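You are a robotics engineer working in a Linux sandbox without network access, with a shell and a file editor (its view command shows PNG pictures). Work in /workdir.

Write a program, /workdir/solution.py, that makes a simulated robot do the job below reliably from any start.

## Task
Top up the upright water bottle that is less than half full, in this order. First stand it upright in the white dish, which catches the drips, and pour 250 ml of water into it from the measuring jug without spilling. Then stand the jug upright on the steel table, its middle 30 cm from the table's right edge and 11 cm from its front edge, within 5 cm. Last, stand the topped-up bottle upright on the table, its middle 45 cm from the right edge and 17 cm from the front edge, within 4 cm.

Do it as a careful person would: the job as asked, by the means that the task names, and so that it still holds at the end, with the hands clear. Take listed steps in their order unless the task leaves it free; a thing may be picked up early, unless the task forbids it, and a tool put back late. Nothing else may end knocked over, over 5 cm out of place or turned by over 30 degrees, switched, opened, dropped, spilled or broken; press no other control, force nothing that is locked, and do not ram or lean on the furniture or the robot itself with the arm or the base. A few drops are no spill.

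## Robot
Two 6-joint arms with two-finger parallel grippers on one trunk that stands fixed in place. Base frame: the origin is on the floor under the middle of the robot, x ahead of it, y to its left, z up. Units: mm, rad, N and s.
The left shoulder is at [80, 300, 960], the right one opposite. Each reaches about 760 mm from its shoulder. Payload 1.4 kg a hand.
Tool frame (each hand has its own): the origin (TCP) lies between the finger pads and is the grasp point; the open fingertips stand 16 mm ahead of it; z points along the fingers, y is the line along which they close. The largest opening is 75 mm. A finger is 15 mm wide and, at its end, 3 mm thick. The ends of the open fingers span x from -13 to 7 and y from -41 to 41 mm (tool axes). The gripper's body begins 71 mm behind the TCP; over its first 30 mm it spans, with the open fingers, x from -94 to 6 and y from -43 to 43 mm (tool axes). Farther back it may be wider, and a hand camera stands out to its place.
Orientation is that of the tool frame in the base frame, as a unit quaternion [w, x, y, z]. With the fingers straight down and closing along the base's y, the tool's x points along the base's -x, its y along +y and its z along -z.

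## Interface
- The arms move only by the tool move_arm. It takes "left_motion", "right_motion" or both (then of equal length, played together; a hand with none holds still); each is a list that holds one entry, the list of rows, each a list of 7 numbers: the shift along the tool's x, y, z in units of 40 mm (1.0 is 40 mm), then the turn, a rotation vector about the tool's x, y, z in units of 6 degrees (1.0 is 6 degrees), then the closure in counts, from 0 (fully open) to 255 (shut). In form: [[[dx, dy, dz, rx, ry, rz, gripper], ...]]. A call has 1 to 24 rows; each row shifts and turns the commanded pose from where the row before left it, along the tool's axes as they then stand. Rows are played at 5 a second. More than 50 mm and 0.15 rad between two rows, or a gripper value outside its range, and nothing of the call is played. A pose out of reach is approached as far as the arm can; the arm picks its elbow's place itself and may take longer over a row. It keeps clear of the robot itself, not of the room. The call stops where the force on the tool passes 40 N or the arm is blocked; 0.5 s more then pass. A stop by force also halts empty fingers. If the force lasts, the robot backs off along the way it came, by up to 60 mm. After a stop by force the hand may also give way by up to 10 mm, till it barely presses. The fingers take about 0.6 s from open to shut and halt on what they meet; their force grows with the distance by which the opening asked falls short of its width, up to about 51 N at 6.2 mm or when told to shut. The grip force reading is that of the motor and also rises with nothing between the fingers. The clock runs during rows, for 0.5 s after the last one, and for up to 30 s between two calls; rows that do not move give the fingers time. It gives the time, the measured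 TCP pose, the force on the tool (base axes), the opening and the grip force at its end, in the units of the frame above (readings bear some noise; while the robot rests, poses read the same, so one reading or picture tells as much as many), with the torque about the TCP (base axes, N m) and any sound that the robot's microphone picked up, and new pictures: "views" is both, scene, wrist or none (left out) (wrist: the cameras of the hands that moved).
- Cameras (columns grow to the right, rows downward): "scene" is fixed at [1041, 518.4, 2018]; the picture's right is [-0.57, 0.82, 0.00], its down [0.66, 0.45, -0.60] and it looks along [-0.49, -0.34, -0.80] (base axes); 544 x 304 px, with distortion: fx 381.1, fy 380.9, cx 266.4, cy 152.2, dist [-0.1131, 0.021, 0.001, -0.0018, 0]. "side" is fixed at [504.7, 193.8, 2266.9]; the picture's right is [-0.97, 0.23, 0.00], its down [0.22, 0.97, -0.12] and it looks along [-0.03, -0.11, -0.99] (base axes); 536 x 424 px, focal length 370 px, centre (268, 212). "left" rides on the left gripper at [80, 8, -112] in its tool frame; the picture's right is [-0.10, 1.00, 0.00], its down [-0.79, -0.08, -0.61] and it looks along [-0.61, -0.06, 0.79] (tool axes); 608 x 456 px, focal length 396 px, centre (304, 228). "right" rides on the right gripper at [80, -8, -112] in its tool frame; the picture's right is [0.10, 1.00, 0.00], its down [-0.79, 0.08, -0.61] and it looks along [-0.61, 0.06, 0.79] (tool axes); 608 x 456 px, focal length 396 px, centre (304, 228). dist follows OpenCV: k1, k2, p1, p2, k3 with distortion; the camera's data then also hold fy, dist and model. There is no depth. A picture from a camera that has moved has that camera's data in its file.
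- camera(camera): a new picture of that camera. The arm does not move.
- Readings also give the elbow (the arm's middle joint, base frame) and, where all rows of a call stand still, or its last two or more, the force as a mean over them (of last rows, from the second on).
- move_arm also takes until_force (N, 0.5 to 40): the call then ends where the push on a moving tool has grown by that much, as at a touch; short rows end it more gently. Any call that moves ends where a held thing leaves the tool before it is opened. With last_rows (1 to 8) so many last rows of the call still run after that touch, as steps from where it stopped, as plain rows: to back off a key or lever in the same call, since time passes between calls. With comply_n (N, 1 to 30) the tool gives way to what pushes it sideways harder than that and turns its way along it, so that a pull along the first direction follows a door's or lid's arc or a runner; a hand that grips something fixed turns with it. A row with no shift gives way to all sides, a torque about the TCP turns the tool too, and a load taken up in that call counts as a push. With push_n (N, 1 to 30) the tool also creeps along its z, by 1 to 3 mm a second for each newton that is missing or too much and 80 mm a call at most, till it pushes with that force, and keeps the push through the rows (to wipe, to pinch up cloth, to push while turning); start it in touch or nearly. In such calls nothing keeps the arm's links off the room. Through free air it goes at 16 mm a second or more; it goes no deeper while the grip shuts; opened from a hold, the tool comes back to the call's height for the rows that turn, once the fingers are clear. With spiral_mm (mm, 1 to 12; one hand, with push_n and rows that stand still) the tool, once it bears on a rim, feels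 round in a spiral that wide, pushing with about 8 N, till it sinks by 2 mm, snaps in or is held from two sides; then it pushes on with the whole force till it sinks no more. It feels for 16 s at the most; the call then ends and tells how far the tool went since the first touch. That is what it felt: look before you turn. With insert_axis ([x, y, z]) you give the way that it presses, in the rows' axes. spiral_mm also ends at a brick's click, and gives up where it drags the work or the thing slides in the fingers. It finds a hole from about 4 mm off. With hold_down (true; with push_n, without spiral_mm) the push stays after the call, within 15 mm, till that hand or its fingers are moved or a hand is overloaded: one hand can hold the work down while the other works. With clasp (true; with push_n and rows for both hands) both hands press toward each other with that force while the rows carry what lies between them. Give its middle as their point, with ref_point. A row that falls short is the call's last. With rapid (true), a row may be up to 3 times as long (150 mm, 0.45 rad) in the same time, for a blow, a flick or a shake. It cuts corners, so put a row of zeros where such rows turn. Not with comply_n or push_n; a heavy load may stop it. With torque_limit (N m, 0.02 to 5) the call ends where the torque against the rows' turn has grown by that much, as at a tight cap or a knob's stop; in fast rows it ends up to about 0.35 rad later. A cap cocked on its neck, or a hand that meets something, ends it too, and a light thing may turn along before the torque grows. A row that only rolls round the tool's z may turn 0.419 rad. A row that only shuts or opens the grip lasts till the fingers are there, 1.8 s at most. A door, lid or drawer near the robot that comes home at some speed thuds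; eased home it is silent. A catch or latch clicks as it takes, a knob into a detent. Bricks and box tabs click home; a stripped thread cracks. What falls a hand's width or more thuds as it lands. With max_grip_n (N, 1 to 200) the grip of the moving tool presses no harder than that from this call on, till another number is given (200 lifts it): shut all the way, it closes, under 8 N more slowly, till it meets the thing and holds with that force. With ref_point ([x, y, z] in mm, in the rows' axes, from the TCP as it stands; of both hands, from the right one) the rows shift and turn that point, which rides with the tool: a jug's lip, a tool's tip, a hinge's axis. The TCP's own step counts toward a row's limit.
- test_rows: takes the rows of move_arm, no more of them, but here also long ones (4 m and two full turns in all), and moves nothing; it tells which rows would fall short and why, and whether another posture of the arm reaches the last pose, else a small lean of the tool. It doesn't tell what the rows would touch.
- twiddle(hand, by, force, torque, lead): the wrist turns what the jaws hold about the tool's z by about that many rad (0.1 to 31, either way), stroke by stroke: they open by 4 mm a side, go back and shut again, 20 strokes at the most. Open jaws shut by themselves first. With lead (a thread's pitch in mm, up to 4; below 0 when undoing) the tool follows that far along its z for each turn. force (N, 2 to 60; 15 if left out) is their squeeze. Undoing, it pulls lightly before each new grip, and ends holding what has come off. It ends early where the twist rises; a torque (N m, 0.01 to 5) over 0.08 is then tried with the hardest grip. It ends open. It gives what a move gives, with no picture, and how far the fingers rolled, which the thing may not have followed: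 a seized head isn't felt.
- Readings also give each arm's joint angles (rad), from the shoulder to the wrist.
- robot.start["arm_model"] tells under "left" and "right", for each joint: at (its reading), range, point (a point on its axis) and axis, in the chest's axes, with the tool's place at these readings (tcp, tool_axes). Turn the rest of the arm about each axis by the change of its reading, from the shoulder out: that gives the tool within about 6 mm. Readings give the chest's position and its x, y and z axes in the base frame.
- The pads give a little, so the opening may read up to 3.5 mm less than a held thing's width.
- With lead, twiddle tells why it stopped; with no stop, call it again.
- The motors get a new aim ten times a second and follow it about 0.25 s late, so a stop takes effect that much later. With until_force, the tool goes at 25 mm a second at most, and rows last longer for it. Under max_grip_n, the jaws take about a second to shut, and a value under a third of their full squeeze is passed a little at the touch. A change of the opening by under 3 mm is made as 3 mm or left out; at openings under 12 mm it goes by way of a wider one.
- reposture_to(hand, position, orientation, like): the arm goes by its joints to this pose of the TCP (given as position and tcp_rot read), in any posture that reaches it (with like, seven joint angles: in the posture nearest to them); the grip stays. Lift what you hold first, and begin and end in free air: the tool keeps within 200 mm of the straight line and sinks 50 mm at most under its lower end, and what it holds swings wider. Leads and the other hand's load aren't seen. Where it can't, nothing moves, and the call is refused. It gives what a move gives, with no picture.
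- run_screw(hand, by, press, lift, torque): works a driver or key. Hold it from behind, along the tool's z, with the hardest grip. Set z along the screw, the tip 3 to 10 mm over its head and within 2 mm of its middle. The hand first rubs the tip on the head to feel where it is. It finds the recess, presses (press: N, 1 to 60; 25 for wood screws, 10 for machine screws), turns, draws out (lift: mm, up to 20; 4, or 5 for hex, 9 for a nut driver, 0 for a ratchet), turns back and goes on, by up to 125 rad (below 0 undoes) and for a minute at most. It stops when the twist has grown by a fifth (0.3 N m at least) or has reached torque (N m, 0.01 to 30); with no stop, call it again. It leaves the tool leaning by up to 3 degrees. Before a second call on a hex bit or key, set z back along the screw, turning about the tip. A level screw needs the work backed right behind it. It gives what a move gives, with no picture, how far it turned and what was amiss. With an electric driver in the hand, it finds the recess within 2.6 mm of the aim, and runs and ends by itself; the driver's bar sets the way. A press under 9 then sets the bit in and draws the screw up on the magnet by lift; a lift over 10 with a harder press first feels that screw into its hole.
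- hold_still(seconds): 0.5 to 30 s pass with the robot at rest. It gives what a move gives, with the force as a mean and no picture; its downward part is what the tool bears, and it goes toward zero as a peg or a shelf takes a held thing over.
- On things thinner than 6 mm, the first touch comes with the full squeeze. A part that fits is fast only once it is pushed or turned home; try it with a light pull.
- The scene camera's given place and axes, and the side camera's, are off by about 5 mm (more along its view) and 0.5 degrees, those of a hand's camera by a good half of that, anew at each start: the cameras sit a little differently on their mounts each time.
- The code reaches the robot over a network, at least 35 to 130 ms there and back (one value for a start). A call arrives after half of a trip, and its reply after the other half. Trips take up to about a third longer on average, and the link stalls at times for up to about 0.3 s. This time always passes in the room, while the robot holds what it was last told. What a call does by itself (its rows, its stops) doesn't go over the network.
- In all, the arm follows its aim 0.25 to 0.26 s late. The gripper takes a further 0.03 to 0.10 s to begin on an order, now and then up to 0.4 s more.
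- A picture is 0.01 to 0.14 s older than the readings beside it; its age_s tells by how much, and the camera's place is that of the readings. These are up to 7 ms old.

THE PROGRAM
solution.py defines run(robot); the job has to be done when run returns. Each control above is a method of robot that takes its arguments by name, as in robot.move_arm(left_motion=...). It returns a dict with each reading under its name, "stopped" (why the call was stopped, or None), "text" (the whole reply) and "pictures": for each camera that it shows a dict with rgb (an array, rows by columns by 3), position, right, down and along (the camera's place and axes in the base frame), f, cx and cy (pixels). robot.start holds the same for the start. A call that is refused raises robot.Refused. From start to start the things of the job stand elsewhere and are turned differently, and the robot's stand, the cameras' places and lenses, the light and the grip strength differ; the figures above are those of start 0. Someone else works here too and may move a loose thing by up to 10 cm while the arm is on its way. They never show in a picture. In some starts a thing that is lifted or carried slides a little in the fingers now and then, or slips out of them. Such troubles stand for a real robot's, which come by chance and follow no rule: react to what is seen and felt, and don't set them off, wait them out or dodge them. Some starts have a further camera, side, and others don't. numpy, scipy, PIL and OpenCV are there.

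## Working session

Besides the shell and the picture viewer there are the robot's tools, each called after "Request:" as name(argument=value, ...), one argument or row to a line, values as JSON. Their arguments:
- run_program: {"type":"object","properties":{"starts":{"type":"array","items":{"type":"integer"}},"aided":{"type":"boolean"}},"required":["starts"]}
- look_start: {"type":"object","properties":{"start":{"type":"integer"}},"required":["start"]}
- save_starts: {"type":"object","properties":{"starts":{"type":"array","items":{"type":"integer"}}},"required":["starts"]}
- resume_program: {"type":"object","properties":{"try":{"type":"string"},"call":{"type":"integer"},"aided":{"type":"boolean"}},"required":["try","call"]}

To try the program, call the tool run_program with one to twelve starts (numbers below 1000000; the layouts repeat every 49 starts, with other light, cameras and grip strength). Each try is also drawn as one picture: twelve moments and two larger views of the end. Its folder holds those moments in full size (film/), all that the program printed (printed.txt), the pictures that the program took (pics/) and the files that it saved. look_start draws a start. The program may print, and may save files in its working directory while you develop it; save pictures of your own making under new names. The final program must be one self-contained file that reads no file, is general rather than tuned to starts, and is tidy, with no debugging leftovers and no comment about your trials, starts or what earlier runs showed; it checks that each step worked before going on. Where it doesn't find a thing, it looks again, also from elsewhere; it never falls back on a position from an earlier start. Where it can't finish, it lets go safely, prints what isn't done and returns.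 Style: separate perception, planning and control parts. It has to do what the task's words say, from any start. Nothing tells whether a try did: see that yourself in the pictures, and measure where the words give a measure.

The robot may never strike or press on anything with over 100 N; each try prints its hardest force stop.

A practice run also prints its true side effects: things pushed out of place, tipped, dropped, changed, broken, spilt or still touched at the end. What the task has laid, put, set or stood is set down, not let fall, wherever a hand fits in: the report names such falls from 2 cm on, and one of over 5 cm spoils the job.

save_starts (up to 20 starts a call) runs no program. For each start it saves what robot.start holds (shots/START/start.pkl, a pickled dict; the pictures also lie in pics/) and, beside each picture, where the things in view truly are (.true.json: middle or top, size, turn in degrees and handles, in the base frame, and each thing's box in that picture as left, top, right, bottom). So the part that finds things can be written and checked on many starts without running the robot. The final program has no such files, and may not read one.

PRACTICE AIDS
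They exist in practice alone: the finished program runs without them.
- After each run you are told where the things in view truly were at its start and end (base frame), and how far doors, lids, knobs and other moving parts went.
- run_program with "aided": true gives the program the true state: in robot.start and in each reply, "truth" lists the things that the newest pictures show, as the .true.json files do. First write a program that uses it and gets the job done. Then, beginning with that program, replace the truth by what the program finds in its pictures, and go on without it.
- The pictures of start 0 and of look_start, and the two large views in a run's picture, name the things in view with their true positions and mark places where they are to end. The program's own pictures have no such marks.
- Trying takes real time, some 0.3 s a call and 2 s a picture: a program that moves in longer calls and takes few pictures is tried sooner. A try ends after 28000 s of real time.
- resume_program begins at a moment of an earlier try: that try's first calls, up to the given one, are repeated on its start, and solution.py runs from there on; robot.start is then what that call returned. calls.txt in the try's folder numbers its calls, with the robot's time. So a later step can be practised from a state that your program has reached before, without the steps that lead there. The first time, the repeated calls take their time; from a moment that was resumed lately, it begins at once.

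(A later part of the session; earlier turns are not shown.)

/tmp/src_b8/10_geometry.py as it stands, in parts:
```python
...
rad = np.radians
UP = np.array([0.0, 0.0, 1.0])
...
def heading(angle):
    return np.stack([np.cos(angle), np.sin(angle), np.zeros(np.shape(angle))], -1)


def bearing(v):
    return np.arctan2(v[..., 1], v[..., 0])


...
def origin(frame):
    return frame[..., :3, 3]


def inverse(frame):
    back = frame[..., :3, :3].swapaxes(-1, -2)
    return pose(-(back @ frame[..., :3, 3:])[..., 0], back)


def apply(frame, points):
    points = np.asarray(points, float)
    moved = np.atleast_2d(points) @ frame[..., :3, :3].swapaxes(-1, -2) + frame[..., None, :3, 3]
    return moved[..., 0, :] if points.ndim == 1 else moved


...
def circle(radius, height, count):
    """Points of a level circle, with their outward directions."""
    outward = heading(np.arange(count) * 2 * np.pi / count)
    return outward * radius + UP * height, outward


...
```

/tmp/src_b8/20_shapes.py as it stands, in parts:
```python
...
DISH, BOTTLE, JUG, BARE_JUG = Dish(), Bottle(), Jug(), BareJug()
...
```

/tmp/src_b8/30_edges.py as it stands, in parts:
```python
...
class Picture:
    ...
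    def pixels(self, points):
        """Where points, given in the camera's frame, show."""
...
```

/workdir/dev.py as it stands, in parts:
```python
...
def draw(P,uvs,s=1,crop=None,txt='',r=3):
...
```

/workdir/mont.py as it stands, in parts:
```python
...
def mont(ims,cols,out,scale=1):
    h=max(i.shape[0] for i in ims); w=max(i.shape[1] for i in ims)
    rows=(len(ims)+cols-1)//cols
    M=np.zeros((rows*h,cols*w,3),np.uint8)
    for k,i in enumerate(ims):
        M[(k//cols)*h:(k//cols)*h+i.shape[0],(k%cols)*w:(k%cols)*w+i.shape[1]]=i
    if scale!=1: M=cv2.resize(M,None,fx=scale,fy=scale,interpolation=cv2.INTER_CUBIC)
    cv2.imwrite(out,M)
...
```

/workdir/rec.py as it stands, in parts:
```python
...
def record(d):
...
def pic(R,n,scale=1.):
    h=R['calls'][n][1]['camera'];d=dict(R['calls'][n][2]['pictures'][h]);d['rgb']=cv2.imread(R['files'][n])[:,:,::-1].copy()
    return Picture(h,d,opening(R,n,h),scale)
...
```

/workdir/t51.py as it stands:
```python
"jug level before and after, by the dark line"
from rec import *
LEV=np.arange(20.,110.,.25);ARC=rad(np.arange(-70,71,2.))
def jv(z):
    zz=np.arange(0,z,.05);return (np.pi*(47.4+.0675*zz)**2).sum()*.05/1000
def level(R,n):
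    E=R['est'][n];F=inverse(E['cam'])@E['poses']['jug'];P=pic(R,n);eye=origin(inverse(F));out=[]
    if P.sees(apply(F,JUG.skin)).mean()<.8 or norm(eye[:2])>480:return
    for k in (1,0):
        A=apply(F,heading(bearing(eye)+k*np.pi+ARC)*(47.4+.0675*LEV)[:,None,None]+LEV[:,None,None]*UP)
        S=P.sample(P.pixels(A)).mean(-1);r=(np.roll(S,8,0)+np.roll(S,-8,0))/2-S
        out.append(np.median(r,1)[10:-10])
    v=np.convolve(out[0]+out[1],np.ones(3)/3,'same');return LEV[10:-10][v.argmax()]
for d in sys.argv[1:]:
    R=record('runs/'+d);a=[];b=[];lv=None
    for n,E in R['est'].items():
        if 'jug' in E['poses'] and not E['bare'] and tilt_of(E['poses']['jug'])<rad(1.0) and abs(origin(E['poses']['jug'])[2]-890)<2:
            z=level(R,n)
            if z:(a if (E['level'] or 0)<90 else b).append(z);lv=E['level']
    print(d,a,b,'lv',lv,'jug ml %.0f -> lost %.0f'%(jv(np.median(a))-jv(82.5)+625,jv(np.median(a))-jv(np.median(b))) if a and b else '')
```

```bash
cd /workdir && export OMP_NUM_THREADS=1 OPENBLAS_NUM_THREADS=1 && for r in 250 217 255; do sed -n '/STAND_BOTTLE_ON_TABLE/,/EXTRA/p' runs/025_start$r/log.txt | grep -v " fit " | tail -12 | cut -c1-250; echo; done; timeout 500 python3 t51.py $(cd runs; ls -d 025_*) | sed 's/np.float64//g' | awk '{print $1, $(NF-6),$(NF-5),$(NF-2),$(NF-1),$NF}'
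```

```text
256  267.5  2453s   r rep settle<carry<hover<stand_bottle_on_table miss[2. 1. 1.] dq[ 0.1  0.4 -0.5 -0.1  0.3  0.2] w24.1 g23.2 F[ 7.  4. -1.] W4.8 lead60 
257  268.2  2457s   pic l look<check<confirm<hover dish[564. -14. 890.] err[-12.  -3.   0.] bottle*[ 600. -113.  949.] err[-11.  -3.  -1.] tilt0/1 jug[ 521. -224.  890.] err[-11.  -4.   0.] dyaw-2 lv166
258  268.2  2462s   r rep move<lead<stand_bottle_on_table<g miss[-0.  0. 30.] dq[  0.1   1.9 -10.3   9.4   0.3   0.5] w24.1 g23.7 F[ 1.  2. -4.] W4.8 lead60 
259  270.3  2466s   r rep move<lead<stand_bottle_on_table<g miss[ 0.  0. 13.] dq[ 0.1  1.1 -5.5  5.5  0.4  0.5] w24.1 g22.7 F[7. 4. 2.] W4.8 lead60 
260  271.1  2469s   r rep move<lead<stand_bottle_on_table<g miss[-0. -0. -3.] dq[ 0.1  0.4 -0.8  1.5  0.4  0.5] w24.1 g22.9 F[ 2.  1. -3.] W4.8 lead60 
261  271.9  2472s   r rep move<lead<put<set_down miss[ 1. -3.  1.] dq[-0.3  0.2 -0.7  0.7  0.2  0.1] w24.1 g22.7 F[ 6.  2. -2.] W4.8 lead60 
262  272.8  2480s   r 5 put<set_down<stand_bottle_on_table<g miss[ 0. -1. -3.] dq[ 0.   0.2 -0.1  0.5  0.3 -0.2] w24.1 g22.8 F[-1. -1. -1.] W0.0 lead0 
263  274.4  2487s   r 2 let_go<put<set_down<stand_bottle_on_table miss[ 0. -1. -3.] dq[ 0.   0.2 -0.1  0.5  0.3 -0.2] w75.0 g0.0 F[-1. -1. -2.] W0.0 lead0 
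264  275.8  2501s   r 6 move<let_go<put<set_down miss[2. 2. 0.] dq[ 0.2  0.5 -0.4 -0.2  0.  -0.3] w75.0 g0.1 F[4. 1. 2.] W0.0 lead0 
265  277.5  2503s   pic l look<set_down<stand_bottle_on_table<g dish[565. -13. 890.] err[-11.  -2.   0.] bottle[ 596. -115.  890.] err[-11.  -3.  -0.] jug[ 522. -224.  890.] err[-10.  -3.   0.] dyaw-2 lv166
265  277.5  2503s FREE_HANDS
265  277.5  2503s EXTRA

284  334.0  2951s   r rep move<lead<carry<hover miss[-1.  0.  2.] dq[ 0.  -0.1 -0.2  0.2 -0.2 -0.1] w24.0 g23.0 F[ -9.  -2. -10.] W4.8 lead53 
285  334.9  2956s   pic l look<check<confirm<hover dish[535. -42. 890.] err[-18.  -2.  -0.] bottle*[ 579. -139.  953.] err[-17.  -3.  -1.] tilt0/1 jug[ 518. -270.  890.] err[-16.  -3.  -0.] dyaw0 lv166
286  334.9  2965s   r rep move<lead<stand_bottle_on_table<g miss[ 2.  2. 33.] dq[  0.2   2.2 -11.3  10.   -0.1   0.1] w24.0 g22.9 F[ 4.  1. -0.] W4.8 lead54 
287  337.3  2969s   r rep move<lead<stand_bottle_on_table<g miss[ 4.  3. 11.] dq[ 0.2  2.1 -6.5  5.9 -0.1  0.1] w24.0 g23.0 F[12.  5.  2.] W4.8 lead54 
288  338.2  2975s   r rep move<lead<stand_bottle_on_table<g miss[ 5.  3. -8.] dq[ 0.2  1.7 -1.4  0.9  0.  -0. ] w24.0 g22.7 F[ 6.  2. -1.] W4.8 lead54 
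289  339.1  2980s   r rep move<lead<put<set_down miss[ 5.  3. -1.] dq[ 0.1  1.4 -1.7  0.5 -0.1 -0. ] w24.0 g23.1 F[ 5.  3. -1.] W4.8 lead55 
290  340.0  2989s   r 5 put<set_down<stand_bottle_on_table<g miss[ 3.  5. -4.] dq[ 0.4  0.9 -0.3 -0.5  0.1  0.1] w24.0 g23.2 F[-1. -1. -2.] W0.0 lead0 
291  341.7  3004s   r 2 let_go<put<set_down<stand_bottle_on_table miss[ 3.  2. -4.] dq[ 0.2  0.8 -0.3 -0.3  0.1 -0. ] w75.0 g0.0 F[ 3.  1. -0.] W0.0 lead0 
292  343.1  3015s   r 6 move<let_go<put<set_down miss[4. 3. 1.] dq[ 0.3  0.9 -0.7 -0.5  0.3  0. ] w75.0 g0.0 F[3. 1. 1.] W0.0 lead0 
293  344.9  3020s   pic l look<set_down<stand_bottle_on_table<g dish[536. -42. 890.] err[-17.  -2.  -0.] bottle[ 586. -136.  890.] err[-18.  -2.  -0.] jug[ 518. -270.  890.] err[-16.  -2.   0.] dyaw0 lv166
293  344.9  3020s FREE_HANDS
293  344.9  3020s EXTRA

249  226.3  2504s   r rep settle<carry<hover<stand_bottle_on_table miss[-0.  0.  5.] dq[ 0.1 -0.1 -0.5 -0.1  0.2 -0.2] w24.9 g23.0 F[-3. -1. -6.] W4.8 lead55 
250  227.1  2509s   pic l look<check<confirm<hover dish[466.  -1. 890.] err[-13.  -3.   0.] bottle*[586. -77. 957.] err[-14.  -3.  -0.] tilt1/1 jug[ 520. -223.  890.] err[-13.  -3.  -0.] dyaw-0 lv166
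251  227.1  2516s   r rep move<lead<stand_bottle_on_table<g miss[ 1. -0. 34.] dq[ -0.    1.6 -10.1   8.7   0.1   0.5] w24.9 g23.7 F[ 4.  3. -1.] W4.8 lead55 
252  229.1  2521s   r rep move<lead<stand_bottle_on_table<g miss[ 3.  1. 11.] dq[-0.   1.6 -5.5  4.9  0.1  0.5] w24.9 g23.5 F[ 4.  2. -2.] W4.8 lead55 
253  229.9  2525s   r rep move<lead<stand_bottle_on_table<g miss[ 5.  2. -7.] dq[-0.   1.6 -1.6  1.3  0.1  0.3] w24.9 g23.5 F[ 6.  4. -1.] W4.8 lead55 
254  230.8  2528s   r rep move<lead<put<set_down miss[6. 2. 1.] dq[-0.1  1.4 -2.   0.4  0.   0.3] w24.9 g23.4 F[ 6.  3. -0.] W4.8 lead55 
255  231.7  2535s   r 5 put<set_down<stand_bottle_on_table<g miss[ 3.  2. -2.] dq[ 0.   0.8 -0.6 -0.2 -0.1  0.2] w24.9 g23.1 F[6. 3. 2.] W0.0 lead0 
256  233.2  2539s   r 2 let_go<put<set_down<stand_bottle_on_table miss[ 3.  1. -4.] dq[ 0.   0.8 -0.4 -0.2  0.   0. ] w74.8 g0.1 F[4. 2. 2.] W0.0 lead0 
257  234.4  2549s   r 6 move<let_go<put<set_down miss[3. 2. 0.] dq[ 0.1  0.8 -0.6 -0.3  0.1  0.2] w74.8 g0.1 F[ 2.  1. -1.] W0.0 lead0 
258  236.2  2553s   pic l look<set_down<stand_bottle_on_table<g dish[466.  -1. 890.] err[-13.  -3.   0.] bottle[589. -77. 890.] err[-13.  -3.   0.] jug[ 520. -223.  890.] err[-13.  -2.  -0.] dyaw0 lv166
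258  236.2  2553s FREE_HANDS
258  236.2  2553s EXTRA

025_start217 166.4224656288316 jug -> lost 256
025_start230 167.0443137782437 jug -> lost 254
025_start232 164.86521571301998 jug -> lost 250
025_start233 165.76829779598467 jug -> lost 254
025_start250 166.28843913385268 jug -> lost 251
025_start251 167.12876740692192 jug -> lost 250
025_start255 166.37841184033437 jug -> lost 339
025_start274 166.51704476461958 jug -> lost 257
```

```bash
cd /workdir && export OMP_NUM_THREADS=1 OPENBLAS_NUM_THREADS=1 && timeout 500 python3 t51.py 025_start255 025_start250 | sed 's/np.float64//g'; grep "pic r look<run" runs/025_start255/log.txt runs/025_start250/log.txt | cut -c1-60; grep -A8 EXTRA runs/025_start255/log.txt | cut -c1-80; cat t57.py
```

```text
025_start255 [(78.5), (79.25), (79.0), (78.75)] [(39.5), (38.0), (37.75), (36.25), (37.5), (38.75), (39.5)] lv 166.37841184033437 jug ml 593 -> lost 339
025_start250 [(79.0), (78.25), (79.75), (79.5), (77.5), (79.0), (79.75)] [(49.5), (48.75)] lv 166.28843913385268 jug ml 594 -> lost 251
runs/025_start255/log.txt:260  242.2  2588s   pic r look<run
runs/025_start250/log.txt:267  282.6  2539s   pic r look<run
258  236.2  2553s EXTRA
259  236.2  2585s   r 12 travel<go<view<run miss[ 3. -1.  1.] dq[ 0.3  0.5 -0.5 
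260  242.2  2588s      fit jug 0.36 sh0.95 su1.1
260  242.2  2588s   pic r look<run<<module><_run_code dish[466.  -1. 890.] err[-
261  242.2  2604s   l 9 travel<go<view<run miss[0. 2. 7.] dq[-0.3 -0.7 -0.4  0.3
262  245.6  2606s      fit dish 0.58 sh0.89 su0.4
262  245.6  2607s   pic l look<run<<module><_run_code dish[466.  -1. 890.] err[-
262  245.6  2607s END
"the dish at the end"
from rec import *
ims=[]
for d in sys.argv[1:]:
    R=record('runs/'+d);n=max(R['est']);E=R['est'][n];P=pic(R,n);F=inverse(E['cam'])@E['poses']['dish']
    u,v=np.meshgrid(np.arange(-90,90,.4),np.arange(-90,90,.4));uv=P.pixels(apply(F,np.stack([u,v,4+0*u],-1).reshape(-1,3))).reshape(*u.shape,2).astype(np.float32)
    im=cv2.remap(P.rgb[:,:,::-1],uv,None,cv2.INTER_CUBIC).astype(np.float32);im=np.uint8(np.clip(im*.75+2.5*(im-cv2.GaussianBlur(im,(0,0),4)),0,255))
    cv2.putText(im,d,(2,16),0,.6,(0,0,255),2);ims.append(im)
mont(ims,4,'v/a.png',1)
```

```bash
cd /workdir && export OMP_NUM_THREADS=1 OPENBLAS_NUM_THREADS=1 && timeout 200 python3 t57.py $(cd runs; ls -d 025_*) && cp v/a.png v/b.png && cat > t85.py <<'E'
from rec import *
ims=[]
for a in sys.argv[1:]:
    r,n=a.split(':');n=int(n);R=record('runs/'+r);P=pic(R,n);E=R['est'][n];F=inverse(E['cam'])@E['poses']['jug']
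    c=P.pixels(apply(F,np.array([0,0,70.])));x,y=np.clip(c-(130,130),0,(608-260,456-260)).astype(int)
    eye=origin(inverse(F));uvs=[P.pixels(apply(F,heading(bearing(eye)+rad(np.array([-75,75,105,255.])))*(47.4+.0675*z)+z*UP)) for z in (38,49)]
    ims.append(draw(P,uvs,3,(x,y,260,260),a,6))
mont(ims,2,'v/a.png',1)
E
timeout 100 python3 t85.py 025_start255:260 025_start250:267; grep POUR runs/025_start255/log.txt | cut -c1-130
```

```text
 51   87.7   396s POUR
 84  116.4   629s    POUR tilt 28.0/27.6 dry 0 water 950 poured 0 flow 25.9 lip [ 0.5 -2.8 26.3]
 86  117.5   640s    POUR tilt 28.0/27.5 dry 0 water 856 poured 0 flow 0.0 lip [ 0.2 -2.1 23.6]
 88  118.4   649s    POUR tilt 29.3/28.9 dry 0 water 836 poured 0 flow 0.0 lip [-2.  -1.5 21.3]
 90  119.3   658s    POUR tilt 30.6/30.7 dry 0 water 818 poured 0 flow 0.0 lip [-1.3 -0.8 21.5]
 92  120.3   667s    POUR tilt 31.9/31.8 dry 0 water 798 poured 0 flow 0.0 lip [ 1.  -0.2 24.6]
 94  121.2   681s    POUR tilt 33.1/32.9 dry 0 water 780 poured 0 flow 0.0 lip [ 1.   0.5 23.4]
 96  122.1   697s    POUR tilt 34.3/34.3 dry 0 water 760 poured 0 flow 0.0 lip [ 0.6  1.5 21.1]
 98  123.1   711s    POUR tilt 35.5/35.2 dry 0 water 742 poured 0 flow 0.0 lip [ 1.2  1.2 20. ]
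100  124.0   726s    POUR tilt 36.6/36.6 dry 0 water 722 poured 0 flow 0.0 lip [ 0.4  0.4 22.7]
102  124.9   743s    POUR tilt 37.8/37.7 dry 0 water 704 poured 0 flow 0.0 lip [ 1.1  0.2 20.5]
104  125.8   760s    POUR tilt 38.9/39.1 dry 0 water 684 poured 0 flow 0.0 lip [ 0.3  0.9 18.5]
106  126.8   774s    POUR tilt 39.9/40.1 dry 0 water 666 poured 0 flow 0.0 lip [ 1.4  0.6 17.9]
108  127.7   791s    POUR tilt 41.0/40.9 dry 0 water 646 poured 0 flow 0.0 lip [ 0.9  1.1 16.9]
110  128.6   807s    POUR tilt 42.0/41.9 dry 0 water 628 poured 0 flow 0.0 lip [ 1.   0.4 19.3]
112  129.5   826s    POUR tilt 43.0/42.8 dry 0 water 608 poured 0 flow 0.0 lip [ 0.6  1.  17.6]
114  130.5   842s    POUR tilt 44.0/44.0 dry 0 water 590 poured 0 flow 0.0 lip [ 1.4  1.1 16.3]
116  131.4   862s    POUR tilt 44.9/44.8 dry 0 water 570 poured 0 flow 0.0 lip [ 0.7  0.4 16.1]
118  132.3   883s    POUR tilt 45.9/46.0 dry 0 water 578 poured 7 flow 5.2 lip [ 0.   0.5 17. ]
120  133.2   911s    POUR tilt 46.8/46.9 dry 0 water 566 poured 9 flow 6.4 lip [ 0.9  1.8 15.1]
122  134.2   937s    POUR tilt 47.7/47.7 dry 0 water 564 poured 19 flow 8.6 lip [ 0.6  1.1 13.3]
124  135.1   967s    POUR tilt 48.5/48.5 dry 0 water 546 poured 19 flow 8.8 lip [-1.   1.2 12.5]
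126  136.0  1002s    POUR tilt 49.3/49.3 dry 0 water 532 poured 21 flow 9.5 lip [-0.2 -0.6 12.9]
128  136.9  1036s    POUR tilt 50.2/49.9 dry 0 water 534 poured 34 flow 11.7 lip [-0.7 -0.4 13.7]
130  137.9  1069s    POUR tilt 51.0/51.1 dry 0 water 534 poured 49 flow 12.9 lip [-2.4 -0.4 12.3]
132  138.8  1104s    POUR tilt 51.8/51.6 dry 0 water 536 poured 65 flow 14.2 lip [-4.2 -0.5 11.2]
134  139.7  1139s    POUR tilt 52.6/52.8 dry 0 water 532 poured 77 flow 15.0 lip [-4.5  0.3  9.1]
136  140.7  1177s    POUR tilt 53.4/53.4 dry 0 water 532 poured 95 flow 15.4 lip [-4.  -0.1  9.6]
138  141.6  1211s    POUR tilt 54.2/54.3 dry 0 water 532 poured 111 flow 16.1 lip [-5.1 -0.3  8.2]
140  142.5  1249s    POUR tilt 55.0/54.7 dry 0 water 532 poured 128 flow 16.6 lip [-3.7  0.   9.2]
142  143.4  1289s    POUR tilt 55.9/56.0 dry 0 water 534 poured 148 flow 17.1 lip [-3.3 -0.4 10.6]
144  144.4  1330s    POUR tilt 56.7/56.8 dry 0 water 532 poured 165 flow 16.9 lip [-4.3 -0.4  9.6]
146  145.3  1364s    POUR tilt 57.6/57.6 dry 0 water 524 poured 175 flow 17.2 lip [-4.6  0.6  8.5]
148  146.2  1401s    POUR tilt 58.5/58.6 dry 0 water 524 poured 193 flow 17.5 lip [-4.6 -0.2  6.2]
150  147.1  1456s    POUR tilt 59.4/59.4 dry 0 water 524 poured 211 flow 17.5 lip [-4.7  0.   7.2]
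152  147.9  1507s    POUR tilt 59.4/59.4 dry 0 water 526 poured 226 flow 14.0 lip [-4.1  0.1  7.8]
154  148.8  1562s    POUR tilt 59.4/59.3 dry 0 water 528 poured 239 flow 10.9 lip [-3.9 -0.4  8.8]
158  151.3  1664s    POUR tilt 52.4/52.1 dry 0 water 526 poured 237 flow 0.0 lip [-3.6 -3.6 13.6]
160  152.3  1685s    POUR tilt 52.4/52.4 dry 0 water 526 poured 237 flow 0.0 lip [-3.1 -1.9 10.9]
161  152.3  1694s    POUR tilt 52.4/52.5 dry 0 water 526 poured 237 flow 0.0 lip [-3.3 -2.  10.8]
163  153.3  1717s    POUR tilt 53.2/52.7 dry 0 water 526 poured 237 flow 0.0 lip [-0.2 -2.  10. ]
165  154.3  1741s    POUR tilt 54.0/53.8 dry 0 water 526 poured 237 flow 0.0 lip [-0.7  0.3  9.5]
167  155.2  1766s    POUR tilt 54.8/54.9 dry 0 water 526 poured 237 flow 0.0 lip [-0.1  0.   9.4]
169  156.1  1792s    POUR tilt 55.6/55.3 dry 0 water 526 poured 237 flow 0.0 lip [-0.3  0.3  9. ]
171  157.0  1819s    POUR tilt 56.5/56.4 dry 0 water 526 poured 237 flow 0.0 lip [0.4 0.5 9.2]
173  157.9  1841s    POUR tilt 57.4/57.4 dry 0 water 526 poured 237 flow 0.0 lip [-0.   1.   7.5]
175  158.8  1864s    POUR tilt 58.3/58.6 dry 0 water 524 poured 238 flow 3.6 lip [0.1 1.1 7.8]
177  159.8  1890s    POUR tilt 59.2/59.4 dry 0 water 516 poured 238 flow 6.7 lip [1.  2.6 7.5]
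179  160.7  1920s    POUR tilt 59.7/59.6 dry 0 water 508 poured 238 flow 7.7 lip [1.5 2.8 7.6]
181  161.6  1946s    POUR tilt 60.1/60.1 dry 0 water 502 poured 240 flow 7.7 lip [1.2 2.4 8.1]
183  162.5  1973s    POUR tilt 60.5/60.4 dry 0 water 496 poured 242 flow 7.3 lip [1.5 2.1 7.2]
185  163.4  1999s    POUR tilt 60.8/60.8 dry 0 water 488 poured 241 flow 7.0 lip [1.1 1.5 7.2]
187  164.4  2019s    POUR tilt 61.2/61.5 dry 0 water 484 poured 245 flow 7.0 lip [-0.1  0.2  9.5]
191  166.9  2062s    POUR tilt 54.2/54.3 dry 0 water 484 poured 245 flow 0.0 lip [ 0.  -3.3 14.9]
193  167.8  2076s    POUR tilt 54.2/54.3 dry 0 water 484 poured 245 flow 0.0 lip [-2.  -2.8 12.1]
```

View /workdir/v/a.png

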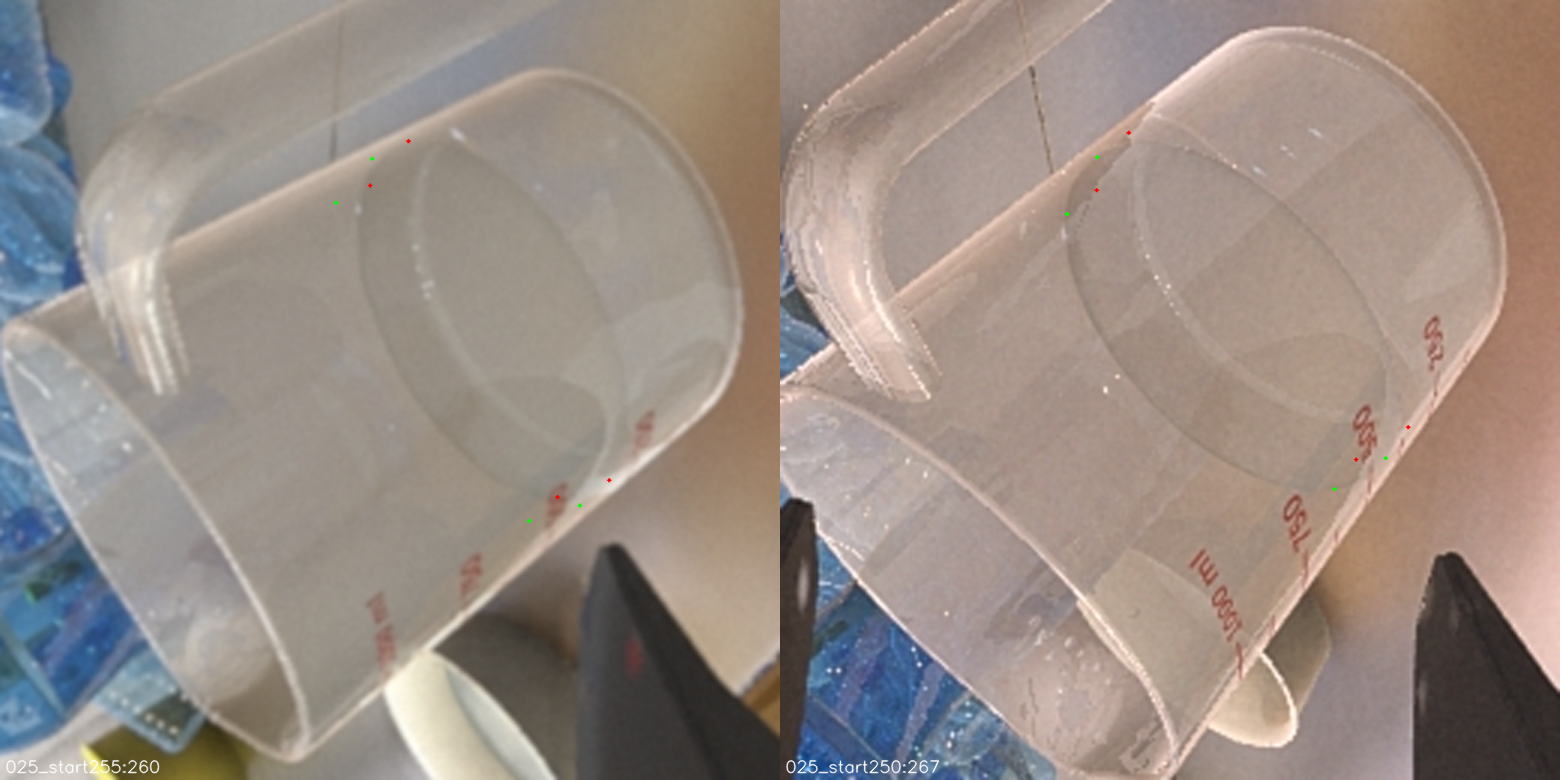

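View /workdir/v/b.png

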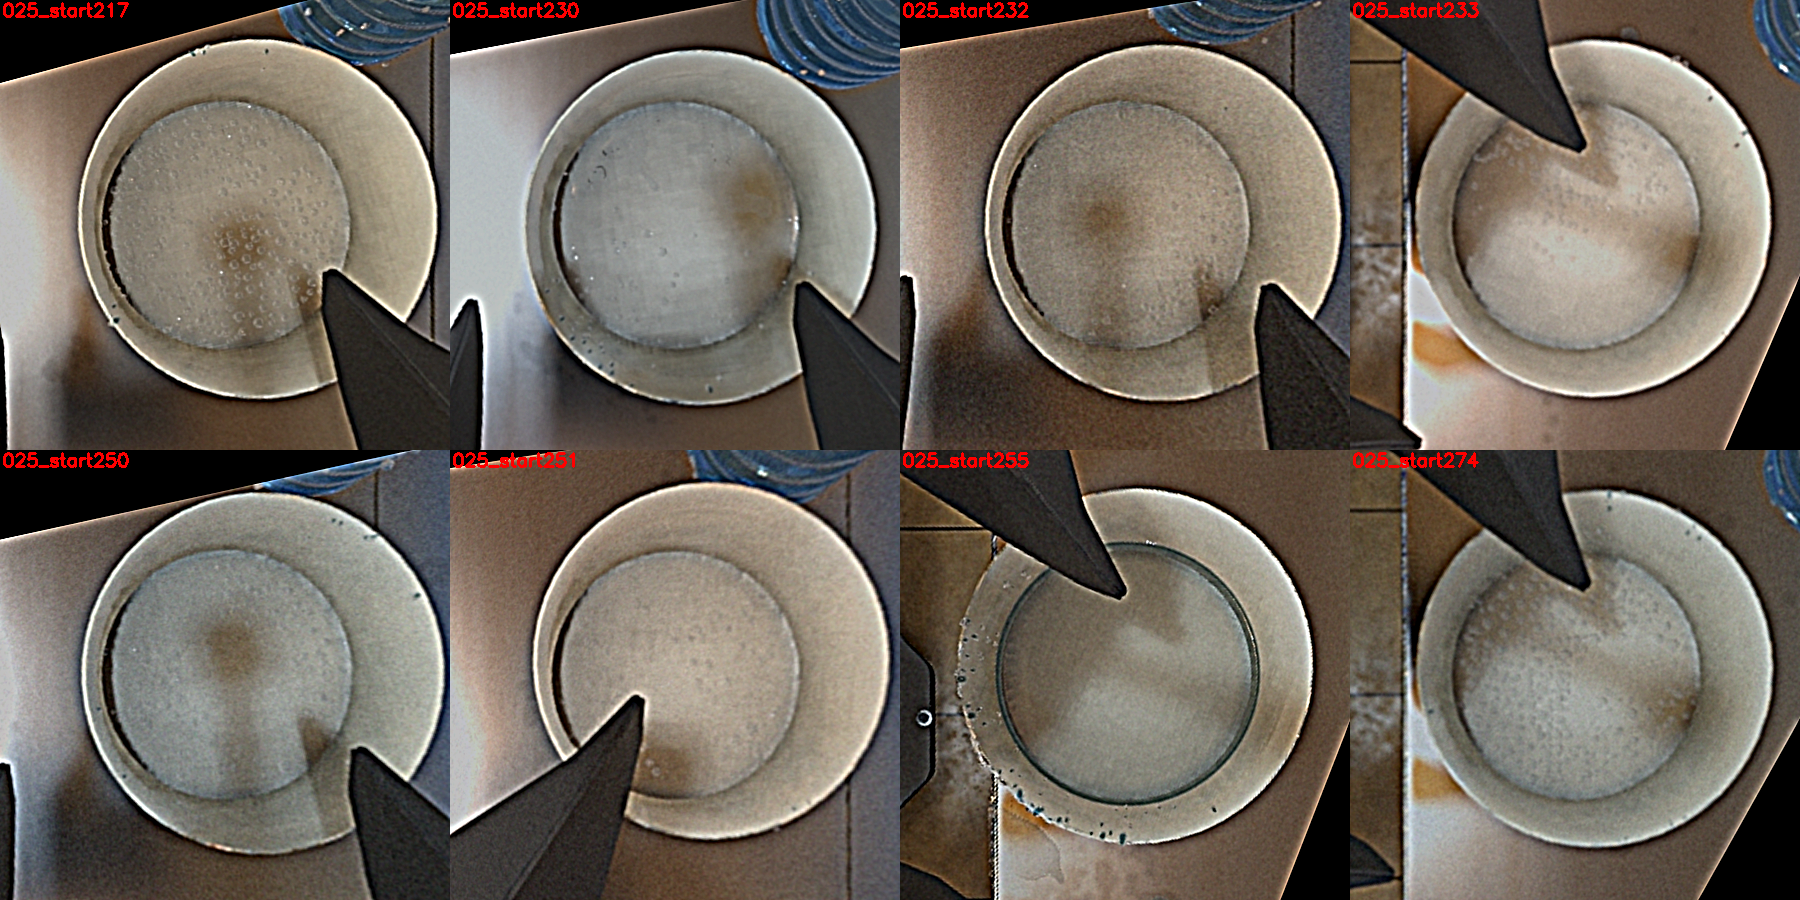

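```bash
cd /workdir && export OMP_NUM_THREADS=1 OPENBLAS_NUM_THREADS=1 && sed -n '/ POUR$/,/_PAUSE/p' runs/025_start255/log.txt | grep -E "pic l" | cut -c1-230 | awk 'NR<6 || NR%4==0'; grep -n "def pouring_pose" -B2 -A22 src/60_plan.py; grep -n "LIP_PLACES" src/*.py; ls t*.py | tr '\n' ' '
```

```text
 55   92.2   431s   pic l look<check<_check_bottle<_approach dish[466.  -1. 890.] err[-13.  -3.   0.] bottle[468.  -2. 894.] err[-13.  -2.  -0.] jug*[ 501. -188.  920.] err[-13.  -2.  -2.] dyaw-1 tilt0/0 lv73
 68  102.7   523s   pic l look<check<_check_bottle<_approach dish[466.  -1. 890.] err[-13.  -3.   0.] bottle[468.  -2. 894.] err[-13.  -2.  -0.] jug*[ 536. -150. 1084.] err[-13.  -4.  -9.] dyaw-1 tilt28/28 lv72
 79  113.2   597s   pic l look<check<_check_bottle<_approach dish[466.  -1. 890.] err[-13.  -3.   0.] bottle[468.  -3. 894.] err[-13.  -2.  -0.] jug*[ 537. -151. 1085.] err[-12.  -4.  -8.] dyaw-0 tilt28/28 lv73
 83  116.4   626s   pic l _track<_close_in<run<pour dish[466.  -1. 890.] err[-13.  -3.   0.] bottle[468.  -3. 894.] err[-14.  -2.  -0.] jug*[ 519. -120. 1057.] err[-13.  -4.  -7.] dyaw-1 tilt28/28 lv73
 84  116.4   629s   pic l _track<_look<look<_stream dish[466.  -1. 890.] err[-13.  -3.   0.] bottle[467.  -3. 894.] err[-14.  -2.  -0.] jug*[ 519. -120. 1057.] err[-13.  -4.  -7.] dyaw-1 tilt28/28 lv73
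 90  119.3   658s   pic l _track<_look<look<_stream dish[466.  -1. 890.] err[-13.  -3.   0.] bottle[467.  -3. 894.] err[-14.  -2.  -0.] jug*[ 522. -126. 1059.] err[-12.  -5.  -9.] dyaw-1 tilt31/31 lv73
 98  123.1   711s   pic l _track<_look<look<_stream dish[466.  -1. 890.] err[-13.  -3.   0.] bottle[467.  -3. 894.] err[-14.  -2.  -0.] jug*[ 522. -130. 1068.] err[-12.  -6. -10.] dyaw0 tilt35/36 lv73
106  126.8   774s   pic l _track<_look<look<_stream dish[466.  -1. 890.] err[-13.  -3.   0.] bottle[467.  -3. 894.] err[-15.  -2.  -0.] jug*[ 524. -136. 1079.] err[-10.  -8. -11.] dyaw-0 tilt40/40 lv73
114  130.5   842s   pic l _track<_look<look<_stream dish[466.  -1. 890.] err[-13.  -3.   0.] bottle[467.  -3. 894.] err[-15.  -2.  -0.] jug*[ 526. -139. 1087.] err[ -9.  -8. -12.] dyaw-1 tilt44/45 lv73
122  134.2   937s   pic l _track<_look<look<_stream dish[466.  -1. 890.] err[-13.  -3.   0.] bottle[467.  -3. 894.] err[-15.  -2.  -0.] jug*[ 527. -143. 1094.] err[ -8.  -9. -13.] dyaw-1 tilt48/48 lv79
130  137.9  1069s   pic l _track<_look<look<_stream dish[466.  -1. 890.] err[-13.  -3.   0.] bottle[466.  -3. 894.] err[-15.  -2.  -0.] jug*[ 531. -147. 1102.] err[ -8.  -9. -13.] dyaw-1 tilt51/52 lv89
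138  141.6  1211s   pic l _track<_look<look<_stream dish[466.  -1. 890.] err[-13.  -3.   0.] bottle[466.  -3. 894.] err[-15.  -2.  -0.] jug*[ 532. -151. 1107.] err[ -7. -10. -14.] dyaw-1 tilt54/55 lv110
146  145.3  1364s   pic l _track<_look<look<_stream dish[465.  -1. 890.] err[-14.  -3.   0.] bottle[466.  -3. 894.] err[-15.  -2.  -0.] jug*[ 532. -152. 1117.] err[ -7. -11. -15.] dyaw-2 tilt58/58 lv138
154  148.8  1562s   pic l _track<_look<look<_stream dish[465.  -1. 890.] err[-14.  -3.   0.] bottle[466.  -3. 894.] err[-15.  -2.  -0.] jug*[ 533. -152. 1122.] err[ -6. -11. -15.] dyaw-2 tilt59/60 lv164
323-
324-    @classmethod
325:    def pouring_pose(cls, mouth, azimuth, tilt, flow=0.0, back=0.0):
326-        """The jug with its lip over the mouth, as low as is safely clear of the bottle, or so far back and up."""
327-        turn, ahead = rotation((0, tilt, 0)), np.interp(flow, *cls.LIP_PLACES)
328-        wall = (resampled(JUG.FRONT, 2)[0] - JUG.LIP) @ turn.T + (ahead, 0, 0)
329-        radii, heights = BOTTLE.samples.T
330-        squares = np.interp(tilt, *cls.SPOUT_GAPS) ** 2 - np.maximum(np.abs(wall[:, :1]) - radii, 0) ** 2
331-        rise = (heights - BOTTLE.MOUTH[2] - wall[:, 2:] + np.sqrt(np.abs(squares)))[squares > 0].max()
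332-        lip = mouth + (ahead - back) * heading(azimuth) + (rise + 0.6 * back) * UP
333-        return standing(lip, azimuth) @ pose(axes=turn) @ pose(-JUG.LIP)
334-
335-    def pouring_azimuth(self, spot):
336-        """The direction in which the spout best points at a bottle on this spot, and the strain of that."""
337-        turns = rad(np.arange(45, 101, 11))
338-        azimuths, room = bearing(spot - self.pourer.shoulder) + turns, self.room(self.pourer, *self.world.loose)
339-        strains = np.max([
340-            self._held_strain(room, self.world.jug, self.pouring_pose(spot + BOTTLE.MOUTH, azimuths, tilt),
341-                              self.handle_grip.frame, self.JUG_WEIGHT - 2.5 * tilt) for tilt in self.POUR_TILTS], 0)
342-        best = np.argmin(strains + 0.1 * np.abs(turns - rad(78)))
343-        return azimuths[best], strains[best]
344-
345-    # ----- what is carried
346-
347-    def carry_route(self, thing, start, end):
src/60_plan.py:178:    LIP_PLACES = (7, 13), (1.0, -4.0)  # by the flow, past the mouth's middle; a trickle curls back, a stream shoots on
src/60_plan.py:327:        turn, ahead = rotation((0, tilt, 0)), np.interp(flow, *cls.LIP_PLACES)
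```

```bash
cd /workdir && export OMP_NUM_THREADS=1 OPENBLAS_NUM_THREADS=1 && cat > t86.py <<'E'
from rec import *
# mouth close-ups during the pour: t86.py RUN calls
R=record('runs/'+sys.argv[1]);ims=[]
for n in map(int,sys.argv[2:]):
    P=pic(R,n);E=R['est'][n];C=inverse(E['cam']);B=C@E['poses']['bottle'];J=C@E['poses']['jug']
    x,y=np.clip(P.pixels(apply(B,BOTTLE.MOUTH))-(45,45),0,(608-90,456-90)).astype(int)
    uvs=[P.pixels(apply(B,circle(12.6,232.5,12)[0])),P.pixels(apply(J,JUG.front_rim[0][::2]))]
    ims.append(draw(P,uvs,5,(x,y,90,90),str(n),5))
mont(ims,4,'v/a.png',1)
E
timeout 100 python3 t86.py 025_start255 100 112 116 120 124 128 134 142 150 175 181 185
```

```text
(no output)
```

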